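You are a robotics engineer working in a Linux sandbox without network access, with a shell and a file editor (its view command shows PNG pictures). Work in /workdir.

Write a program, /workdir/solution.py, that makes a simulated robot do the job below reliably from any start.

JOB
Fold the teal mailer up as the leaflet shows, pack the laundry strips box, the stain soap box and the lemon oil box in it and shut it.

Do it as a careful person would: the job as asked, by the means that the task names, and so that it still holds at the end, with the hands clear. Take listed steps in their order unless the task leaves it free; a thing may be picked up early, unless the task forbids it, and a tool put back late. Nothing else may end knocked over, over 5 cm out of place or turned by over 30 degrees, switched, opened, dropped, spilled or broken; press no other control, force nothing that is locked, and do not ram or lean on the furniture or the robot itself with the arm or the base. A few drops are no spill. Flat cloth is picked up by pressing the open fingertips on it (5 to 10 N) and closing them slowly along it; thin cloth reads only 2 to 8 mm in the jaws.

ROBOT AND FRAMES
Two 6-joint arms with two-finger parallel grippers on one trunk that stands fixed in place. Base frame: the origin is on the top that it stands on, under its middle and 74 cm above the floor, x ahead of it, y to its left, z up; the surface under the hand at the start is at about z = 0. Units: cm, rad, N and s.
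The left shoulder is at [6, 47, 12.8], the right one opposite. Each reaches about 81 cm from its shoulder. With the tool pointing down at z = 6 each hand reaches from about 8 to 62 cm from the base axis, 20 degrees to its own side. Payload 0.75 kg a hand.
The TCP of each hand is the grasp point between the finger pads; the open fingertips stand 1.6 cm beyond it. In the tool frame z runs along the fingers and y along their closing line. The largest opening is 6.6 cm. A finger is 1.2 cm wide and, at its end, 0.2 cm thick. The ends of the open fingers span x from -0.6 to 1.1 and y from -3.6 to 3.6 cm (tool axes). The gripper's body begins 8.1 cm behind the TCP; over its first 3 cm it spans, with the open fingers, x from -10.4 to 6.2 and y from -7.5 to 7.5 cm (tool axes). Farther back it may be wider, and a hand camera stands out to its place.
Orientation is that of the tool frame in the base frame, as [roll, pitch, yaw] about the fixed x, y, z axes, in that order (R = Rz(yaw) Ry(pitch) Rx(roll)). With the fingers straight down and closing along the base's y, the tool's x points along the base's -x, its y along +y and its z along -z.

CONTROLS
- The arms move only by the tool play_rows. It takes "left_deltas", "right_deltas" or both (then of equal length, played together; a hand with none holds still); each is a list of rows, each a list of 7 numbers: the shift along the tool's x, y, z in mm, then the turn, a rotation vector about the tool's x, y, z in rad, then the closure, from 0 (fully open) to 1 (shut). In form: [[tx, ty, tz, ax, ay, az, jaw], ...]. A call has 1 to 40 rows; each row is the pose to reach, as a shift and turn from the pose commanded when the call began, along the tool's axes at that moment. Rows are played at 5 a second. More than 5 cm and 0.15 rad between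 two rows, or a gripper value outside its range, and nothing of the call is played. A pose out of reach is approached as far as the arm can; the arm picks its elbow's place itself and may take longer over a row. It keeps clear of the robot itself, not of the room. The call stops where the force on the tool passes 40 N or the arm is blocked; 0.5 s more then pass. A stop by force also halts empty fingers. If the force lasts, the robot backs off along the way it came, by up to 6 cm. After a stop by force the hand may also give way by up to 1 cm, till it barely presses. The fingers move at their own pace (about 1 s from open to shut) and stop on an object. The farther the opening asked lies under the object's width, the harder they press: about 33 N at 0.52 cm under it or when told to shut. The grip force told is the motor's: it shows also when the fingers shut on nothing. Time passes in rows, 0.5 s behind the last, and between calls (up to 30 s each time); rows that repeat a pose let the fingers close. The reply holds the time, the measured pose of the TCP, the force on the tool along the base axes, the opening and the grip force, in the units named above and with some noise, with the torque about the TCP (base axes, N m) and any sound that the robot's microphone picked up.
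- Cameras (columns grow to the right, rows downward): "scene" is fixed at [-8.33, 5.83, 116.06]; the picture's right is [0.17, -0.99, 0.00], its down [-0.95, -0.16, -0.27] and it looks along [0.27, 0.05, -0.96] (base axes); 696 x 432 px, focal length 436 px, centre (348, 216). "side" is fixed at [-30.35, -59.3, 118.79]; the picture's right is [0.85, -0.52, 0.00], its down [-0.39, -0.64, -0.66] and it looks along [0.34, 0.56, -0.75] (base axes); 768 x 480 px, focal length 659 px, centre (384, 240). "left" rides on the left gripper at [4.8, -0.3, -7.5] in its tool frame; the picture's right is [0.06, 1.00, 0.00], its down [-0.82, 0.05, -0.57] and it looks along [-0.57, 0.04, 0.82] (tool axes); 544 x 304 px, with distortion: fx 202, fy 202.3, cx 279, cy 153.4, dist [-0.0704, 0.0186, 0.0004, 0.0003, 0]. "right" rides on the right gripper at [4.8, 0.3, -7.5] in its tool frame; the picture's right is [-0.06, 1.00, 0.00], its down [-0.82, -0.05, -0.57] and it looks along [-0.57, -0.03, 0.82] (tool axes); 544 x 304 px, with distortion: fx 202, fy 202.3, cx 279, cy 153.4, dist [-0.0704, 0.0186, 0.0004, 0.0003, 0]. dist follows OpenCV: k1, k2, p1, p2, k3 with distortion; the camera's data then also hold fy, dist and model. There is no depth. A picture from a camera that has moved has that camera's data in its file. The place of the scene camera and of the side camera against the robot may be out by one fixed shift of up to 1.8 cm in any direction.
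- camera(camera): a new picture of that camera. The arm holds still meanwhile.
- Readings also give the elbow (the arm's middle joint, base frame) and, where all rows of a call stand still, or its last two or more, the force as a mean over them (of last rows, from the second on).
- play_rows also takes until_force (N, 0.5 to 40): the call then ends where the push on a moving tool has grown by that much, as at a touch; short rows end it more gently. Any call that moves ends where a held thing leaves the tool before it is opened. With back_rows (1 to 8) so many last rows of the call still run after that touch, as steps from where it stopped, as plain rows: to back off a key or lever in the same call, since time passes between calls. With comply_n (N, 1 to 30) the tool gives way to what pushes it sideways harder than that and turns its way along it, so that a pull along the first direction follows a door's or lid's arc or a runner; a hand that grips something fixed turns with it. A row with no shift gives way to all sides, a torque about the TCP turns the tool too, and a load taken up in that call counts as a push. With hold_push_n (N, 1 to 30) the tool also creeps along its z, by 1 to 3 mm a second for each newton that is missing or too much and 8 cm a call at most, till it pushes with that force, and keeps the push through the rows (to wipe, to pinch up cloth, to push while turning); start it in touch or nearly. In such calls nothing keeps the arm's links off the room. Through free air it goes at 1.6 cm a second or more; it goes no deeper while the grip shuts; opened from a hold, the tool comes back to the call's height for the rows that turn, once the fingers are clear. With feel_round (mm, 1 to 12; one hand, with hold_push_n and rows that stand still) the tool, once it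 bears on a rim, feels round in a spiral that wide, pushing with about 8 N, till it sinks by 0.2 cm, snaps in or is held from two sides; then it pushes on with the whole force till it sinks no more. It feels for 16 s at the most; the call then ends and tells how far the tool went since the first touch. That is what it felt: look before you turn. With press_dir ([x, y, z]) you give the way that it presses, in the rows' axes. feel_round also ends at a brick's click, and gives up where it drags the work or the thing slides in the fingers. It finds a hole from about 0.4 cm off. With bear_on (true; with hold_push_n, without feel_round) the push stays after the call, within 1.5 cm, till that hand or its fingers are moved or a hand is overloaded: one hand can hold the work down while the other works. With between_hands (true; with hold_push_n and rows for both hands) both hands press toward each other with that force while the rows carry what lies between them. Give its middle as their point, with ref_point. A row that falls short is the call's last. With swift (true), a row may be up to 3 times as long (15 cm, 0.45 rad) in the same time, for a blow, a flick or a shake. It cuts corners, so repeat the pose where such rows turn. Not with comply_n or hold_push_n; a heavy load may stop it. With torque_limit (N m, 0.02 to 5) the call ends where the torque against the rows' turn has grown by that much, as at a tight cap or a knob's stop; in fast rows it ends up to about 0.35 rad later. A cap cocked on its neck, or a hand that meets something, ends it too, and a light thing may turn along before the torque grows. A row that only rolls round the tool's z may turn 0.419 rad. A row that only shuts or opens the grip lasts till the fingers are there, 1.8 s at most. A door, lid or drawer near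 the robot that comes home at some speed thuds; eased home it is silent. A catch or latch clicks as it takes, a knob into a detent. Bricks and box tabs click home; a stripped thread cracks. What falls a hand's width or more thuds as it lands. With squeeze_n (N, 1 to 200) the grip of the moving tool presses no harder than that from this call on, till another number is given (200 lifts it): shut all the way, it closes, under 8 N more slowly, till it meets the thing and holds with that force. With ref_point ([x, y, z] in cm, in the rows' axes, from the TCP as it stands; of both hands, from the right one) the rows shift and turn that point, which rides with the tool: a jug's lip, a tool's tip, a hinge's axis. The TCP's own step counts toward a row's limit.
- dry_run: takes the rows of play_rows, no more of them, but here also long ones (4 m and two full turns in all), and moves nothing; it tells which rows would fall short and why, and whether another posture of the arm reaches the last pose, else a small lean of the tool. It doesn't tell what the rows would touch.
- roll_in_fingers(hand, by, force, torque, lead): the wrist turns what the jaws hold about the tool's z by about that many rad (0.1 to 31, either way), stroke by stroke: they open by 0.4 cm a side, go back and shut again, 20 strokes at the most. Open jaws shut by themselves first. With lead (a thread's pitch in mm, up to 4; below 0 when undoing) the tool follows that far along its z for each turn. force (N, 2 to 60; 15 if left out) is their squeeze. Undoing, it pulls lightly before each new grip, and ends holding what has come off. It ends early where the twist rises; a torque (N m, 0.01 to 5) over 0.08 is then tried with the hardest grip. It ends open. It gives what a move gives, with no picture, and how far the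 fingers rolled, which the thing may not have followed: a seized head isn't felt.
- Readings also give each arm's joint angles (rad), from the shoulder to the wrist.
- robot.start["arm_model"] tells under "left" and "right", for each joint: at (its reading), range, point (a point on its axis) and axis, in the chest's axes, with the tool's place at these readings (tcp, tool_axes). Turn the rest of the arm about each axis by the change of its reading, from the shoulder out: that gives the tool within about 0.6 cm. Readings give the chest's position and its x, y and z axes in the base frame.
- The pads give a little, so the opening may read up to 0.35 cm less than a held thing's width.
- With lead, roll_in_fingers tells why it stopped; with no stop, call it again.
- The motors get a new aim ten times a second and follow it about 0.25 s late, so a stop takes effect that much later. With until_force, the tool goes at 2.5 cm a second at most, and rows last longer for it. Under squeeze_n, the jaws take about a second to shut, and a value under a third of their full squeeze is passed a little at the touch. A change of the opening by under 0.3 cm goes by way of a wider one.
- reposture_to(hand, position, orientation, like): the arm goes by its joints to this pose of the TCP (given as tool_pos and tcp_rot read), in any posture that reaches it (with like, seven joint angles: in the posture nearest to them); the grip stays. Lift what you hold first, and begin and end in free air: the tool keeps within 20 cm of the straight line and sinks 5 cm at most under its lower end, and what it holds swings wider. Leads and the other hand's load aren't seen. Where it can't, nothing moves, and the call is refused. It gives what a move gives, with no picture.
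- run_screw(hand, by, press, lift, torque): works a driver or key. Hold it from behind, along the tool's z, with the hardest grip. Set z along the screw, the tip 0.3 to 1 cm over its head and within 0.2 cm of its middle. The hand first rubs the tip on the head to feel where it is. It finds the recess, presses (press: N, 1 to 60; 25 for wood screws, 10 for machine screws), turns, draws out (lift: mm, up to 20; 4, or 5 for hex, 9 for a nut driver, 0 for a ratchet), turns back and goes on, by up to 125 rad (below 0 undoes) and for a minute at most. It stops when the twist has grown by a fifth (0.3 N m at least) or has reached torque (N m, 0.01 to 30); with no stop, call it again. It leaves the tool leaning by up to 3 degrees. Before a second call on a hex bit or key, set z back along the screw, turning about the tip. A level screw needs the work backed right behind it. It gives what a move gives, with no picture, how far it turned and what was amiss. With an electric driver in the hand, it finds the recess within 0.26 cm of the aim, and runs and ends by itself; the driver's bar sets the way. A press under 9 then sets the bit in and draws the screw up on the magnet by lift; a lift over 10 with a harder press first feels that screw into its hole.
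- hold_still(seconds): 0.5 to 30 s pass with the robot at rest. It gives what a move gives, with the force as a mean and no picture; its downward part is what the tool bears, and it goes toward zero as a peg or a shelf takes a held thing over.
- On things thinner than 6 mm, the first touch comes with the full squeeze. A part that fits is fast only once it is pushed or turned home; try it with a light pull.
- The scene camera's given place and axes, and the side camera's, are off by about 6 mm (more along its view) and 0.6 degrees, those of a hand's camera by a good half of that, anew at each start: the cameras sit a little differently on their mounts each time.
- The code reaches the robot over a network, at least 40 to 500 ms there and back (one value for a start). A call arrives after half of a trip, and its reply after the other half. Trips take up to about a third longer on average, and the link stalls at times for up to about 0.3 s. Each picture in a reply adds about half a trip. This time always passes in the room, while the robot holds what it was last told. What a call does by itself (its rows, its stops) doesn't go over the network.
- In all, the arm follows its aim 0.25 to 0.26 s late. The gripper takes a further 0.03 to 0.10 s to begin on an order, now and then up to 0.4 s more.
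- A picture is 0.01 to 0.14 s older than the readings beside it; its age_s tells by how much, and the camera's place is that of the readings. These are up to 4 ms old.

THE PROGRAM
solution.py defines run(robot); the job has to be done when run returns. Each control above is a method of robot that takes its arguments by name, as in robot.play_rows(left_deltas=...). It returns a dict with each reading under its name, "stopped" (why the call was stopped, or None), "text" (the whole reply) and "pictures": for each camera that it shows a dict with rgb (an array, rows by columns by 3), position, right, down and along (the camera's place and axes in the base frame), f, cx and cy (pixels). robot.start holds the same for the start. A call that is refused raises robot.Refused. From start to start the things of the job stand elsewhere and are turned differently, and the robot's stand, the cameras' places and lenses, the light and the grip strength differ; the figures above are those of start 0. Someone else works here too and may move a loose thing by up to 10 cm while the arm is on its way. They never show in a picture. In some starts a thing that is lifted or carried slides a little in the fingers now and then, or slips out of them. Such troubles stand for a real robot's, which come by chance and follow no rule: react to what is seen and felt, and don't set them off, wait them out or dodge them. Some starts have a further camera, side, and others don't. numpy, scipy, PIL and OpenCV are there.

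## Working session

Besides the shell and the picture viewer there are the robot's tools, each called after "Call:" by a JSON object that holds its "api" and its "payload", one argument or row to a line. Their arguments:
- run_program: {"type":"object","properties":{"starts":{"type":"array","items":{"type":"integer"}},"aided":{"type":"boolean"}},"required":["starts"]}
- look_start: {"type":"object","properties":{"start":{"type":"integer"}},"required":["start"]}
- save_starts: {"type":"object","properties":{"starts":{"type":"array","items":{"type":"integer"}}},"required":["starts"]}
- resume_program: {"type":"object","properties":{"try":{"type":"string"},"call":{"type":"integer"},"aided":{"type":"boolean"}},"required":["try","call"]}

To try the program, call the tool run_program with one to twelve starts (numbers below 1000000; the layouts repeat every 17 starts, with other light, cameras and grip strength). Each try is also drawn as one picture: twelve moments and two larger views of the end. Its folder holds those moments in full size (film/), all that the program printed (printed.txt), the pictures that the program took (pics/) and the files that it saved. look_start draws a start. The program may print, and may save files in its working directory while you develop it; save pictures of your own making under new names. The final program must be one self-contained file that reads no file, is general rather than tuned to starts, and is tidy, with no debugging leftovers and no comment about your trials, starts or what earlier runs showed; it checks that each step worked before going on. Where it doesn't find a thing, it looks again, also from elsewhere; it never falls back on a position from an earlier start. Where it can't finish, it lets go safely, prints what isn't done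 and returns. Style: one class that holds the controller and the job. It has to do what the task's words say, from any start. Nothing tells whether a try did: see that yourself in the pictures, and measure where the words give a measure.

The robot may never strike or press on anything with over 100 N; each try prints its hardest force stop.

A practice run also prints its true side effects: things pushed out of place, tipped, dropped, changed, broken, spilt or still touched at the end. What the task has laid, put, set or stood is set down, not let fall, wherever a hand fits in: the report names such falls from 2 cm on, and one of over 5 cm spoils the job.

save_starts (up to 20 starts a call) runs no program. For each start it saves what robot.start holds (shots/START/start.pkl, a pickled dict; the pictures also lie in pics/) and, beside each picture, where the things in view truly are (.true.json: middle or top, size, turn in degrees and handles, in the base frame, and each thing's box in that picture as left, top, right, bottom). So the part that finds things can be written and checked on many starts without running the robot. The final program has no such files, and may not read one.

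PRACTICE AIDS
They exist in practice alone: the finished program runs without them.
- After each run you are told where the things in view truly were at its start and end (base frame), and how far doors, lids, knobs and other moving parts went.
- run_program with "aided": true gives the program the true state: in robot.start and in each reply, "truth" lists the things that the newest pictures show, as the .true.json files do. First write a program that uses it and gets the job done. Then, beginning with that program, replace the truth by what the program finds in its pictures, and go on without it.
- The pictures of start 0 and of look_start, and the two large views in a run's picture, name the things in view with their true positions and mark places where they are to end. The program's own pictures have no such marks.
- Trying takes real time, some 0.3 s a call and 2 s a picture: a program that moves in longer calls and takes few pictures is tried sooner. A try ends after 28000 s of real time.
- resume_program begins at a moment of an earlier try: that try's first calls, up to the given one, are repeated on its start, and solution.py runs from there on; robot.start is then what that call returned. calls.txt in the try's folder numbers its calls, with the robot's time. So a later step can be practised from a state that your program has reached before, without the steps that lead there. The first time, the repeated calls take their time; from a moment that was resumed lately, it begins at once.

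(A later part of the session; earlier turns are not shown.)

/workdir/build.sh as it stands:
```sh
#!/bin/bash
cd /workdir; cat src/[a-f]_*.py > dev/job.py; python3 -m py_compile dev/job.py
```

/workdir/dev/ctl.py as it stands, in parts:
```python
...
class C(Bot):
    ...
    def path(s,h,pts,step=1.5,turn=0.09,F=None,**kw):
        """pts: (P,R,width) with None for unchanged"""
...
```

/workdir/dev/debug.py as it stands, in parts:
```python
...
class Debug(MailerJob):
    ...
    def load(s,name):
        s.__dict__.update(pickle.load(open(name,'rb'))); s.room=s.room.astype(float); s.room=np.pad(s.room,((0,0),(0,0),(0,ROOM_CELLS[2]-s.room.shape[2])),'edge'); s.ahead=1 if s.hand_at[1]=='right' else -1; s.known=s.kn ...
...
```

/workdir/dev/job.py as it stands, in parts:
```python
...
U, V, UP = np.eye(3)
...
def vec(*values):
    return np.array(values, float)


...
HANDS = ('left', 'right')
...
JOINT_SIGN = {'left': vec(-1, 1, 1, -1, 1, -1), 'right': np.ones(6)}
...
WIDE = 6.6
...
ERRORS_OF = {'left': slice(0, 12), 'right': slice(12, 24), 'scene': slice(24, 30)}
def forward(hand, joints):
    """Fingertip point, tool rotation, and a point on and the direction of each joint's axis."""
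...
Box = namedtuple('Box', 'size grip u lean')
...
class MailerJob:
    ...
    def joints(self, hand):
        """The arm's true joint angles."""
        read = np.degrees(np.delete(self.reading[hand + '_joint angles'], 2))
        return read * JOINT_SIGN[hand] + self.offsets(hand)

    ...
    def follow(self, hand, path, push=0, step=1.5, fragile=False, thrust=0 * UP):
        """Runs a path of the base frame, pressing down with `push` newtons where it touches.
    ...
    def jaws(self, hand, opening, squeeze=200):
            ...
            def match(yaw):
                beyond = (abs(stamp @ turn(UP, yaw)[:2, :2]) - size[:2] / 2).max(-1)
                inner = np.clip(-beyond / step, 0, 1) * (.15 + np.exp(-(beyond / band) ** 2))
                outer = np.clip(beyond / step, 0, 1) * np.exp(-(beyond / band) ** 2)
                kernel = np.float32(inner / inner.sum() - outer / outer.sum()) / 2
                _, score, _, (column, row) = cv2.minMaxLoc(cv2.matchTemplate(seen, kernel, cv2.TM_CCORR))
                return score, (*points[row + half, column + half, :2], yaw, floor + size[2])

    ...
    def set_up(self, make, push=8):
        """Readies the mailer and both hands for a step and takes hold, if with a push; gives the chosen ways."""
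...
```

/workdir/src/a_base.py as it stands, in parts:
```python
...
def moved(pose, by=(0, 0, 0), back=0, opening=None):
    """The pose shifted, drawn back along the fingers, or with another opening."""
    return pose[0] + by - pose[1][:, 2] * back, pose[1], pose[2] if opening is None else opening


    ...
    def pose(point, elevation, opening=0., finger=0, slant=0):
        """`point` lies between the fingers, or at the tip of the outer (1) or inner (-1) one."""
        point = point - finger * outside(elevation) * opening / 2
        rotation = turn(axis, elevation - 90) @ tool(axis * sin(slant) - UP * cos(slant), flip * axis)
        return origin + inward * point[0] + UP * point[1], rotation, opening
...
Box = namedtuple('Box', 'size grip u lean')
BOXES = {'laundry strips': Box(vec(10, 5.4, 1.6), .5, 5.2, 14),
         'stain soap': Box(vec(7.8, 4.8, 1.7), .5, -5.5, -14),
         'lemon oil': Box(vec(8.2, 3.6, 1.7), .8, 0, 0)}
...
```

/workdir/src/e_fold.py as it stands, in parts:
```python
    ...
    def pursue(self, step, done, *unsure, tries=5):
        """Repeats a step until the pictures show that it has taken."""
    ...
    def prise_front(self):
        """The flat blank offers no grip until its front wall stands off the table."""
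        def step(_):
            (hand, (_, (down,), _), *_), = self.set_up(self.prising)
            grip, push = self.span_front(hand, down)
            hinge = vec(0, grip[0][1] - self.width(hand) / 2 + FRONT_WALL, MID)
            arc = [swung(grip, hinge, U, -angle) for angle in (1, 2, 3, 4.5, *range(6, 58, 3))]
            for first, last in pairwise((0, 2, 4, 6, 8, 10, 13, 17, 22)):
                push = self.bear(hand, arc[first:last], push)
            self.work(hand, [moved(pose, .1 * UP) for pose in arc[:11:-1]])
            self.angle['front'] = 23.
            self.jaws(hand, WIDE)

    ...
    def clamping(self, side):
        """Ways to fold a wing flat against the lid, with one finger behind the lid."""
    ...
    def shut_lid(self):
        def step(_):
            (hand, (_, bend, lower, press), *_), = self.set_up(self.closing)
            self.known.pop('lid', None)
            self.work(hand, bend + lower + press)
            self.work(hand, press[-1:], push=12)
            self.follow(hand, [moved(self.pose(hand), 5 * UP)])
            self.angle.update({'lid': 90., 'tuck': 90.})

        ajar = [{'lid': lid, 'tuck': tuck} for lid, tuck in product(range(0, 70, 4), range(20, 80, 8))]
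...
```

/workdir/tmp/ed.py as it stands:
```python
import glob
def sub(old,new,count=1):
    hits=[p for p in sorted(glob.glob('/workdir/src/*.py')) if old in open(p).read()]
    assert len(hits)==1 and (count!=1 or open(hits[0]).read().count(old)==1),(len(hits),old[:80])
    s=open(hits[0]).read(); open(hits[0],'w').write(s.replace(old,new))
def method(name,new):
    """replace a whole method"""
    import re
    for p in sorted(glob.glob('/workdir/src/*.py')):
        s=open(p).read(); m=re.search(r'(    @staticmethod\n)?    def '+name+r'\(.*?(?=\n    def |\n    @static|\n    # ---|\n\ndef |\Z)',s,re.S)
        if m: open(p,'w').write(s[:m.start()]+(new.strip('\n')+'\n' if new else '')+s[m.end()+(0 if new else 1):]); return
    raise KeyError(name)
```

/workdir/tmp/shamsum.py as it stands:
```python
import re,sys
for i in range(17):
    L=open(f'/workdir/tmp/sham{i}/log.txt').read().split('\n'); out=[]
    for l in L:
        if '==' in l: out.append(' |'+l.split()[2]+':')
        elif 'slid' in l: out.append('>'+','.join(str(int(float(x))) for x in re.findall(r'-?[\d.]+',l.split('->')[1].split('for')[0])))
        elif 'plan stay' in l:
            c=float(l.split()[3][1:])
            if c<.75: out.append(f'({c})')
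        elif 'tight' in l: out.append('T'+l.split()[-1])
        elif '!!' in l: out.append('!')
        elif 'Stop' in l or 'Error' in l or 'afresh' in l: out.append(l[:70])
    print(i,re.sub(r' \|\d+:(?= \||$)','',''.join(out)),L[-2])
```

```bash
cd /workdir; cat > tmp/w.py <<'E'
import sys,pickle
_,_,calls=pickle.load(open(f'/workdir/runs/{sys.argv[1]}/records.pkl','rb'))
for c in calls:
    if int(sys.argv[2])<=c['n']<=int(sys.argv[3]):
        r=c['reading']; print(c['n'],c['control'],round(r['time_s'],1),r['left_grip_width'],r['left_gripper_force'],r['right_grip_width'],r['right_gripper_force'],[(t['name'][12:17],t['now']) for t in r.get('truth') or [] if 'wing' in t['name']],r.get('stopped'))
E
python tmp/w.py 073_start14 646 651; python tmp/w.py 073_start14 691 696; python tmp/w.py 073_start3 739 744
```

```text
646 play_rows 1047.4 0.87 20.9 0.0 16.6 [('right', 0.1), ('left ', 0.1)] None
647 play_rows 1055.8 0.88 20.8 0.81 11.3 [('right', 172.0), ('left ', 0.1)] None
648 play_rows 1057.1 0.87 20.6 0.81 11.6 [('right', 172.0), ('left ', 0.1)] None
649 play_rows 1059.0 0.87 21.1 6.62 0.0 [('right', 141.3), ('left ', 0.1)] None
650 reposture_to 1060.0 0.87 21.0 6.62 0.1 [('right', 141.6), ('left ', 0.1)] None
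651 play_rows 1061.7 0.87 21.2 6.62 0.1 [('right', 95.0), ('left ', 0.1)] None
691 play_rows 1115.8 0.0 16.5 0.86 20.9 [('right', 94.7), ('left ', 0.1)] None
692 play_rows 1124.7 0.8 9.1 0.86 21.2 [('left ', 172.0), ('right', 94.6)] None
693 play_rows 1130.6 0.8 8.9 0.86 20.9 [('left ', 172.0), ('right', 94.6)] None
694 play_rows 1133.0 6.59 0.6 0.86 21.0 [('left ', 140.4), ('right', 94.6)] None
695 reposture_to 1133.9 6.59 0.1 0.86 21.0 [('left ', 140.3), ('right', 94.6)] None
696 play_rows 1135.6 6.58 0.1 0.86 21.2 [('left ', 102.2), ('right', 94.6)] None
739 play_rows 1371.9 0.88 26.4 0.0 21.6 [('right', 14.9), ('left ', 0.1)] None
740 play_rows 1380.4 0.88 27.0 0.76 9.9 [('right', 172.0)] None
741 play_rows 1386.6 0.88 26.8 0.76 10.4 [('right', 172.0)] None
742 play_rows 1388.7 0.88 26.5 6.6 0.1 [('right', 142.7)] None
743 reposture_to 1389.9 0.88 26.7 6.6 0.0 [('right', 142.7)] None
744 play_rows 1391.8 0.88 26.9 6.6 0.0 [('right', 102.0), ('left ', 0.1)] None
```

```bash
cd /workdir; for r in runs/073_start* runs/082_start*; do echo $r $(wc -l < $r/calls.txt) $(stat -c %y $r/cp01.pkl $r/log.txt $r/film.png | cut -c12-19); done; cat > tmp/z.py <<'E'
import sys,pickle; sys.path.insert(0,'/workdir/dev')
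from job import *
for run in sys.argv[1:]:
    _,_,calls=pickle.load(open(f'/workdir/runs/{run}/records.pkl','rb'))
    for c in calls[-7:]:
        r=c['reading']
        for h in HANDS:
            q=np.degrees(np.delete(r[h+'_joint angles'],2))*JOINT_SIGN[h]+c['errors'][ERRORS_OF[h]][:6]; z=forward(h,q)[0][2]
            if z<12: print(run,c['n'],h,f"z {z:.2f} aim {forward(h,c['aim'][h])[0][2]:.2f}",r[h+'_force'],[t['now'] for t in r['truth'] if t['name']=='teal mailer lid'])
E
python tmp/z.py 068_start7 072_start5 073_start14 073_start3
```

```text
runs/073_start11 464 18:06:04 18:15:15 00:00:00
runs/073_start12 395 18:08:07 18:16:59 00:00:00
runs/073_start14 744 18:06:18 18:33:09 00:00:00
runs/073_start16 126 18:07:30 00:00:00
runs/073_start3 848 18:07:29 18:39:13 00:00:00
runs/073_start4 124 18:07:30 00:00:00
runs/073_start8 120 18:06:58 00:00:00
runs/073_start9 548 18:07:26 18:18:08 00:00:00
runs/082_start1 284 19:58:46 20:04:34 00:00:00
runs/082_start10 239 19:56:43 20:02:38 00:00:00
runs/082_start11 246 19:56:40 20:02:14 00:00:00
runs/082_start12 347 19:57:28 20:08:01 00:00:00
runs/082_start13 244 19:56:58 20:03:44 00:00:00
runs/082_start4 244 19:57:24 20:03:28 00:00:00
068_start7 664 right z 6.92 aim 6.70 [-0.1, -1.6, 7.7] [91.9]
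068_start7 665 right z 6.86 aim 6.70 [-1.2, -1.9, 19.5] [91.9]
068_start7 666 right z 11.71 aim 11.70 [0.4, 0.1, -2.6] [91.8]
068_start7 667 right z 11.79 aim 11.71 [-1.1, -4.0, -1.5] [91.8]
072_start5 733 left z 10.75 aim 10.16 [-0.3, -2.4, 4.5] [58.7]
072_start5 734 left z 9.28 aim 8.96 [-2.6, 2.7, 4.0] [69.2]
072_start5 735 left z 9.75 aim 9.16 [2.9, -2.8, 3.3] [68.7]
072_start5 736 left z 10.36 aim 9.70 [4.1, -2.6, 3.6] [70.5]
072_start5 737 left z 10.88 aim 10.05 [2.4, -2.6, 2.0] [71.4]
072_start5 738 left z 8.57 aim 8.31 [0.8, 0.2, 5.4] [86.8]
072_start5 739 left z 7.42 aim 7.12 [-2.3, 3.6, 6.8] [92.9]
073_start14 735 left z 8.20 aim 7.09 [-1.9, 0.8, 14.0] [81.4]
073_start14 736 left z 8.15 aim 7.09 [-1.2, 0.2, 23.0] [81.7]
073_start14 737 left z 11.97 aim 12.09 [0.6, -0.1, -2.5] [80.1]
073_start3 840 left z 8.25 aim 6.93 [-5.2, 6.8, 8.8] [83.1]
073_start3 841 left z 8.23 aim 6.93 [-0.7, -0.4, 20.4] [83.3]stat: cannot statx 'runs/073_start16/cp01.pkl': No such file or directory
stat: cannot statx 'runs/073_start4/cp01.pkl': No such file or directory
stat: cannot statx 'runs/073_start8/cp01.pkl': No such file or directory
```

```bash
cd /workdir; cat > tmp/p.py <<'E'
from ed import *
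sub('''        def step(_):
            work, _ = self.set_up(lambda: self.clamping(side), 10)
            self.work(work.hand, work.stages[1])
            self.jaws(work.hand, 0)
            self.jaws(work.hand, WIDE)
            self.angle['wing', side] = 95.

        self.pursue(step, lambda: self.angle['wing', side] > 82,''','''        """A crease sets more the longer it is held; the wing is to clear both the side wall and the boxes."""
        def step(attempt):
            (hand, (_, arc), *_), _ = self.set_up(lambda: self.clamping(side), 10)
            self.work(hand, arc + arc[-1:] * (5 + 2 * attempt))
            self.jaws(hand, WIDE)
            self.angle['wing', side] = 94.

        self.pursue(step, lambda: self.angle['wing', side] > 84,''')
sub('''            self.work(hand, press[-1:], push=12)
            self.follow(hand, [moved(self.pose(hand), 5 * UP)])
            self.angle.update({'lid': 90., 'tuck': 90.})
''','''            for push in (12, 18, 24):
                self.work(hand, press[-1:], push=push)
                if forward(hand, self.joints(hand))[0][2] < self.pose(hand)[0][2] + .65:
                    break
            else:
                raise RuntimeError('the lid does not go all the way down')
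            self.follow(hand, [moved(self.pose(hand), 5 * UP)])
            self.angle.update({'lid': 90., 'tuck': 90.})
''')
sub("Box(vec(10, 5.4, 1.6), .5, 5.2, 14)","Box(vec(10, 5.4, 1.6), .5, 4.95, 14)")
sub("Box(vec(7.8, 4.8, 1.7), .5, -5.5, -14)","Box(vec(7.8, 4.8, 1.7), .5, -5.3, -14)")
E
cd tmp && python p.py && cd .. && ./build.sh; echo '{"png":1}' > dev/cfg.json; time (echo 3 12 | LAST=16 OMP_NUM_THREADS=1 xargs -P 2 -n 1 python dev/sham.py 2>&1 | tail -8 | cut -c1-200); df -h /workdir | tail -1
```

```text
/dev/vda        252G  4.2G   77G   6% /
real	0m12.389s
user	0m20.058s
sys	0m1.077s
```

```bash
cd /workdir; cat dev/sham.py | cut -c1-220 | head -70; python tmp/shamsum.py 2>&1 | cut -c1-200 | head -20
```

```text
"""kinematics-only run of the job: no pictures, every step takes"""
import sys; sys.path.insert(0,'/workdir/dev')
from debug import *
class Robot:
    class Refused(Exception): pass
    def __init__(s,i):
        s.start=pickle.load(open(f'/workdir/shots/{i}/start.pkl','rb')); s.truth=json.load(open(f'/workdir/shots/{i}/pics/000_scene.true.json'))['things']
        s.l={k:v for k,v in s.start.items() if k!='pictures'}; s.l['truth']=s.truth; s.p={}; s.held=.2; s.low=99
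    def camera(s,camera): return dict(pictures=s.start['pictures'],truth=s.truth)
    def set(s,h,p,R,like):
        s.p[h]=p,R; q,sl=inverse(h,(p+1.6*R[:,2])[None],R[None]); like=np.degrees(np.delete(like,2))*JOINT_SIGN[h]; k=np.argmin(length(q[:,0]-like))
        if sl[k,0]<-3 or abs(q[k,0]-like).max()>35: s.job.log('  !! slack',h,sl[k,0].round(),q[k,0].round(),like.round())
        s.l[h+'_joint angles']=np.insert(np.radians(q[k,0]*JOINT_SIGN[h]),2,0)
    def reposture_to(s,hand,position,orientation,like): s.set(hand,vec(*position),Rotation.from_euler('xyz',orientation).as_matrix(),like); return dict(s.l)
    def play_rows(s,squeeze_n=None,**k):
        for h in HANDS:
            if h+'_deltas' in k:
                p,R=s.p[h]; D=np.array(k[h+'_deltas']); d=np.diff(np.r_[np.zeros((1,7)),D],axis=0)
                if length(d[:,:3]).max()>50 or length(d[:,3:6]).max()>.15 and (Rotation.from_rotvec(D[1:,3:6])*Rotation.from_rotvec(D[:-1,3:6]).inv()).magnitude().max(initial=length(D[0,3:6]))>.15: s.job.log('  !! rows t
                for r in D: s.set(h,p+R@r[:3]/10,R@Rotation.from_rotvec(r[3:6]).as_matrix(),s.l[h+'_joint angles'])
                s.l[h+'_grip_width']=max(6.6*(1-r[6]),s.held if squeeze_n==20 or s.l[h+'_grip_width']==s.held else .2); s.l[h+'_grip_width']=6.25 if squeeze_n==15 else s.l[h+'_grip_width']; s.l[h+'_gripper_force']=16; s.
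        return dict(s.l)
class Sham(Debug):
    def track(s,views,unsure=()): s.n+=0
    def shoot(s,camera):
        if s.room is None: return super().shoot(camera)
        s.n+=1; return dict(camera=camera)
    def fit(s,views,*a,learn=False,**k): return (999,.1) if learn else MailerJob.fit(s,views,*a,**k)
    def locate(s,*a):
        if s.room is None: return super().locate(*a)
    def note_bare_table(s,views):
        if s.room is None: super().note_bare_table(views)
    def map_room(s,trusted=True):
        if s.room is None:
            super().map_room(False); cells=ROOM_CORNER+CELL*np.stack(np.indices(ROOM_CELLS),-1); sg=1 if s.place[1]>0 else -1
            solid=((6+sg*(cells[...,0]-6)<-8)|(6+sg*(cells[...,0]-6)>64))&(cells[...,2]<3)
            for t in s.robot.truth:
                if 'mailer' not in t['name'] and 'size' in t: solid|=(abs((cells-t['centre'])@turn(UP,t.get('yaw',0)))[...,:2]<vec(*t['size'][:2])/2+.6).all(-1)&(cells[...,2]<t['foot_top_z'][1]+1)
            solid|=length(cells[...,:2])<3.5
            for x,y,r in FEET: solid|=(length(cells[...,:2]-(x,y))<r)&(cells[...,2]<7)
            s.room=CELL*(ndimage.distance_transform_edt(~solid)-ndimage.distance_transform_edt(solid)+solid-.5)
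    def find_box(s,name,views,centre,span,step,floors):
        if span==2 or span==3 and len(floors)==1: return vec(*centre[:2],s.place[2]+90,2),1
        t=s.T[name+' box']; s.robot.held=t['size'][1]-.15; return vec(*t['centre'][:2],t['yaw'],t['foot_top_z'][1]),1
if __name__=='__main__':
    i=int(sys.argv[1]); os.makedirs(f'/workdir/tmp/sham{i}',exist_ok=True); os.chdir(f'/workdir/tmp/sham{i}')
    r=Robot(i); b=r.job=Sham(r)
    if len(sys.argv)>2:
        b.load(sys.argv[2]); CFG['first']=int(sys.argv[2][-6:-4])
        for h in HANDS: b.reposture(h,b.aim[h])
    CFG['last']=int(os.environ.get('LAST',99))
    try: b.run()
    except Exception: b.log(traceback.format_exc()[-1200:])
    b.log(f'cpu {time.process_time()-b.t0:.0f}')
0  |0:T-7.1T-7.4>27,14,-60(0.7)(0.7) |1:(0.7) |2:>27,16,-81>26,20,-105 182 cpu 39
1  |0:T-7.4>-17,-17,87(0.4)(0.4) |1:(0.4) |2:>-19,-7,90(0.4) 176 cpu 29
2  |0:>26,12,-110 |2:>23,20,-105 155 cpu 31
3  |0:>28,25,-78(0.6)(0.6) |1:(0.6)102 Starting the step afresh: the front wall was not pinched(0.6)139 Starting the step afresh: the front wall was not pinched(0.6)176 Starting the step afresh: the f
4  |0:>28,17,-63(0.6)(0.6) |1:(0.6)!! |2:>23,20,-105(0.7) 158 cpu 29
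5  |0:>26,20,-89 |2:>23,20,-105 156 cpu 30
6  |0:>21,20,-95(0.6)(0.6) |1:(0.6) |2:(0.6) 146 cpu 19
7  |0:!T-4.2>23,15,-103 142 cpu 21
8  |0:>28,15,-60 |2:!!>24,18,-96(0.6) 163 cpu 32
9  |0:>26,15,-84 |2:>23,20,-105 162 cpu 34
10  |0:>23,15,-108 140 cpu 20
11  |0:T-5.1T-1.4>30,5,-84(0.6)(0.6) |1:(0.6) |2:>23,15,-105(0.6) 166 cpu 31
12  |0:T-1.4T-7.4T-4.1T-3.6>24,6,-71 |1:118 Starting the step afresh: the front wall was not pinched156 Starting the step afresh: the front wall was not pinched194 Starting the step afresh: the front 
13  |0:>28,12,-81 |2:>24,18,-101 153 cpu 35
14  |0:>23,25,-110(0.2)(0.2) |1:(0.2) |2:(0.4) 138 cpu 19
15  |0:T-1.6T-2.6>26,17,-87 |2:>23,20,-105 163 cpu 33
16  |0:T-1.2T-3.9>28,15,-72 |2:>23,19,-102 166 cpu 33
```

```bash
cd /workdir; sed -i "s/6.25 if squeeze_n==15/6.45 if squeeze_n==18/" dev/sham.py; time (seq 0 16 | OMP_NUM_THREADS=1 timeout 560 xargs -P 2 -n 1 python dev/sham.py 2>&1 | tail -8 | cut -c1-200); python tmp/shamsum.py 2>&1 | cut -c1-330 | head -20
```

```text
0  |0:T-7.1T-7.4>27,14,-60 |2:>27,17,-90>26,20,-105 |3:!>33,12,-75 |6:>43,0,-90 |8:>43,2,-90 |11:>41,0,-90 |13:>41,10,-90 |14:>41,10,-105 |15:>41,7,-75 |16:>36,7,-60 752 cpu 65
1  |0:T-7.4T-1.6T-1.6>-16,-25,87 |2:>-19,-12,90(0.3) |5:>-21,-12,120 |6:>-24,5,90 |8:>-24,-7,90 |9:>-19,5,60 |10:>-21,2,45T-1.6 |11:>-21,5,60 |13:>-16,2,75(0.5) |14:>-16,-5,90 |15:>-16,1,90 |16:>-19,2,60 806 cpu 56
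2  |0:>23,20,-110 |3:>26,17,-90 |5:>31,15,-75 |6:>43,0,-90 |8:>41,0,-90 |13:>41,-10,-90 |14:>41,-5,-105 |15:>41,-5,-75 |16:>38,-5,-45 714 cpu 43
3  |0:>28,25,-78(0.6)(0.6) |1:(0.6) |2:>27,30,-91>23,22,-120(0.6) |3:>27,27,-118>42,15,-80>43,5,-75 |4:>46,-2,-105 |5:>46,-5,-90 |8:>43,0,-75 |9:>43,0,-90 |10:>43,0,-75 |13:>41,10,-90 |14:>41,10,-105 |15:>38,10,-75 |16:>38,10,-45 827 cpu 69
4  |0:>28,17,-63(0.6)(0.6) |1:(0.6) |2:>23,20,-105(0.7) |3:T-0.9>34,11,-54(0.6) |4:>43,12,-90(0.6) |5:>43,10,-75 |6:>46,2,-75 |9:(0.5) |11:>46,0,-75 |13:>41,10,-90 |14:>41,10,-105 |15:>41,7,-75 |16:>36,7,-60 751 cpu 52
5  |0:>26,20,-89 |2:>23,20,-105 |3:>31,17,-90 |5:>36,15,-75 |6:>46,2,-75 |9:(0.5) |11:>46,0,-75 |13:>41,10,-90 |14:>41,10,-105 |15:>38,10,-75 |16:>36,7,-60 726 cpu 49
6  |0:>28,22,-95 |2:>23,22,-105 |3:>43,7,-90 |5:>43,7,-75 |6:>46,2,-75 |9:(0.5) |11:>46,0,-75 |13:>41,10,-90 |14:>41,10,-105 |15:>38,10,-75 |16:>36,7,-60(0.7) 732 cpu 50
7  |0:!T-4.2>23,17,-103 |3:>23,12,-90 |5:>23,12,-60 |6:>43,0,-90 |8:>43,2,-90 |11:>41,0,-90 |13:>41,-10,-90 |14:>41,-7,-105 |15:>41,-7,-75 |16:>38,-5,-45 738 cpu 45
8  |0:>28,15,-60 |2:!!>24,18,-96(0.6) |3:>26,12,-90 |5:>28,10,-75 |6:>41,-2,-90 |8:>41,0,-90 |13:>41,-10,-90 |14:>38,-10,-105 |15:>38,-10,-75 |16:>38,-5,-45 752 cpu 60
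9  |0:>23,12,-84 |2:>23,18,-100 |3:>23,12,-90 |5:>23,8,-76 |6:>36,-5,-90 |8:>38,-5,-75 |9:>38,-5,-90 |13:>41,-10,-90 |14:>41,-7,-105 |15:>41,-7,-75 |16:>38,-5,-45 761 cpu 62
10  |0:>23,17,-108 |3:>33,12,-75 |6:>43,0,-90 |8:>43,2,-90 |11:>41,0,-90 |13:>41,-10,-90 |14:>43,-5,-105 |15:>41,-5,-75 |16:>41,-2,-45 712 cpu 40
11  |0:T-5.1T-1.9>30,5,-84(0.6)(0.6) |1:(0.6) |2:>23,15,-105(0.6) |3:>33,5,-90 |6:>33,-10,-75 |8:(0.6) |9:>33,-15,-90 |14:>36,-12,-105! |15:>36,0,-45 |16:>33,-5,-45 706 cpu 49
12  |0:T-1.4T-7.4T-4.1T-3.6>24,6,-71 |2:>21,10,-90 |4:(0.7) |5:>23,7,-75 |6:>33,-10,-75 |8:(0.6) |9:>36,-10,-90 |14:>36,-10,-105 |15:>28,-10,-90 |16:>28,-10,-120 712 cpu 51
13  |0:>23,12,-81 |2:>23,18,-101 |3:>23,12,-90 |5:>23,12,-60 |6:>36,-5,-90 |8:>38,-5,-75 |9:>38,-5,-90 |13:>41,-10,-90 |14:>38,-10,-105 |15:>38,-10,-75 |16:>38,-5,-45 754 cpu 59
14  |0:>23,25,-110(0.6)(0.6) |1:(0.6) |2:(0.4) |3:>25,30,-113T-2.0>31,17,-76 |5:(0.7) |6:>43,0,-90 |8:>41,0,-90 |13:>41,-10,-90 |14:>41,-7,-105 |15:>41,-7,-75 |16:>41,-2,-45 722 cpu 42
15  |0:T-1.6T-3.0>26,20,-87 |2:>23,20,-105 |3:>26,17,-90 |5:>31,15,-75 |6:>43,0,-90 |8:>41,0,-90 |13:>41,10,-90 |14:>41,10,-105 |15:>38,10,-75 |16:>36,7,-60 744 cpu 57
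16  |0:T-1.2T-3.9>28,15,-72 |2:>23,19,-102 |3:>26,17,-90 |5:>31,15,-75 |6:>46,0,-75 |8:(0.5) |9:(0.6) |13:>41,10,-90 |14:>41,10,-105 |15:>38,10,-75 |16:>36,7,-60 723 cpu 55
real	7m51.976s
user	14m10.599s
sys	1m1.673s
```

```bash
cd /workdir; cat dev/cfg.json; cat solution.py; ls runs | tail -3; ./build.sh; cp dev/job.py tmp/job_083.py
cat > tmp/sum.py <<'E'
import sys,glob,re
for r in sorted(glob.glob(f'/workdir/runs/{sys.argv[1]}_start*'),key=lambda p:int(p.split('start')[-1])):
    n=int(r.split('start')[-1]); out=[]; step=None; looks=0
    try: L=open(r+'/log.txt').read().splitlines()
    except FileNotFoundError: print(n,'no log'); continue
    for l in L:
        m=re.match(r'(\d+) == (\d+)',l); c=l.split()[0] if l.split() else ''
        if m: step=m.group(2); out.append(f'|{step}@{c}')
        elif 'slid ' in l: out.append('>')
        elif 'STOP' in l and 'left the tool' not in l: out.append(f'[{c} '+re.sub(r'.*\): ','',l)[:38]+']')
        elif 'afresh' in l and 'stopped' not in l: out.append(f'[{c} '+l.split('afresh: ')[1][:38]+']')
        elif 'REFUSED' in l: out.append('R')
        elif re.match(r'\d+ look',l): out.append('.')
        elif re.search('Stopped|Traceback|folded, packed|Looking again|met something|Leaving',l): out.append(' <<'+l[:90]+'>>')
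    print(f'{n}(L{n%17})',''.join(out))
E
```

```text
{"png":1}
import sys
sys.path.insert(0,'/workdir/dev')
def run(robot):
    import debug
    debug.main(robot)
082_start12
082_start13
082_start4
```

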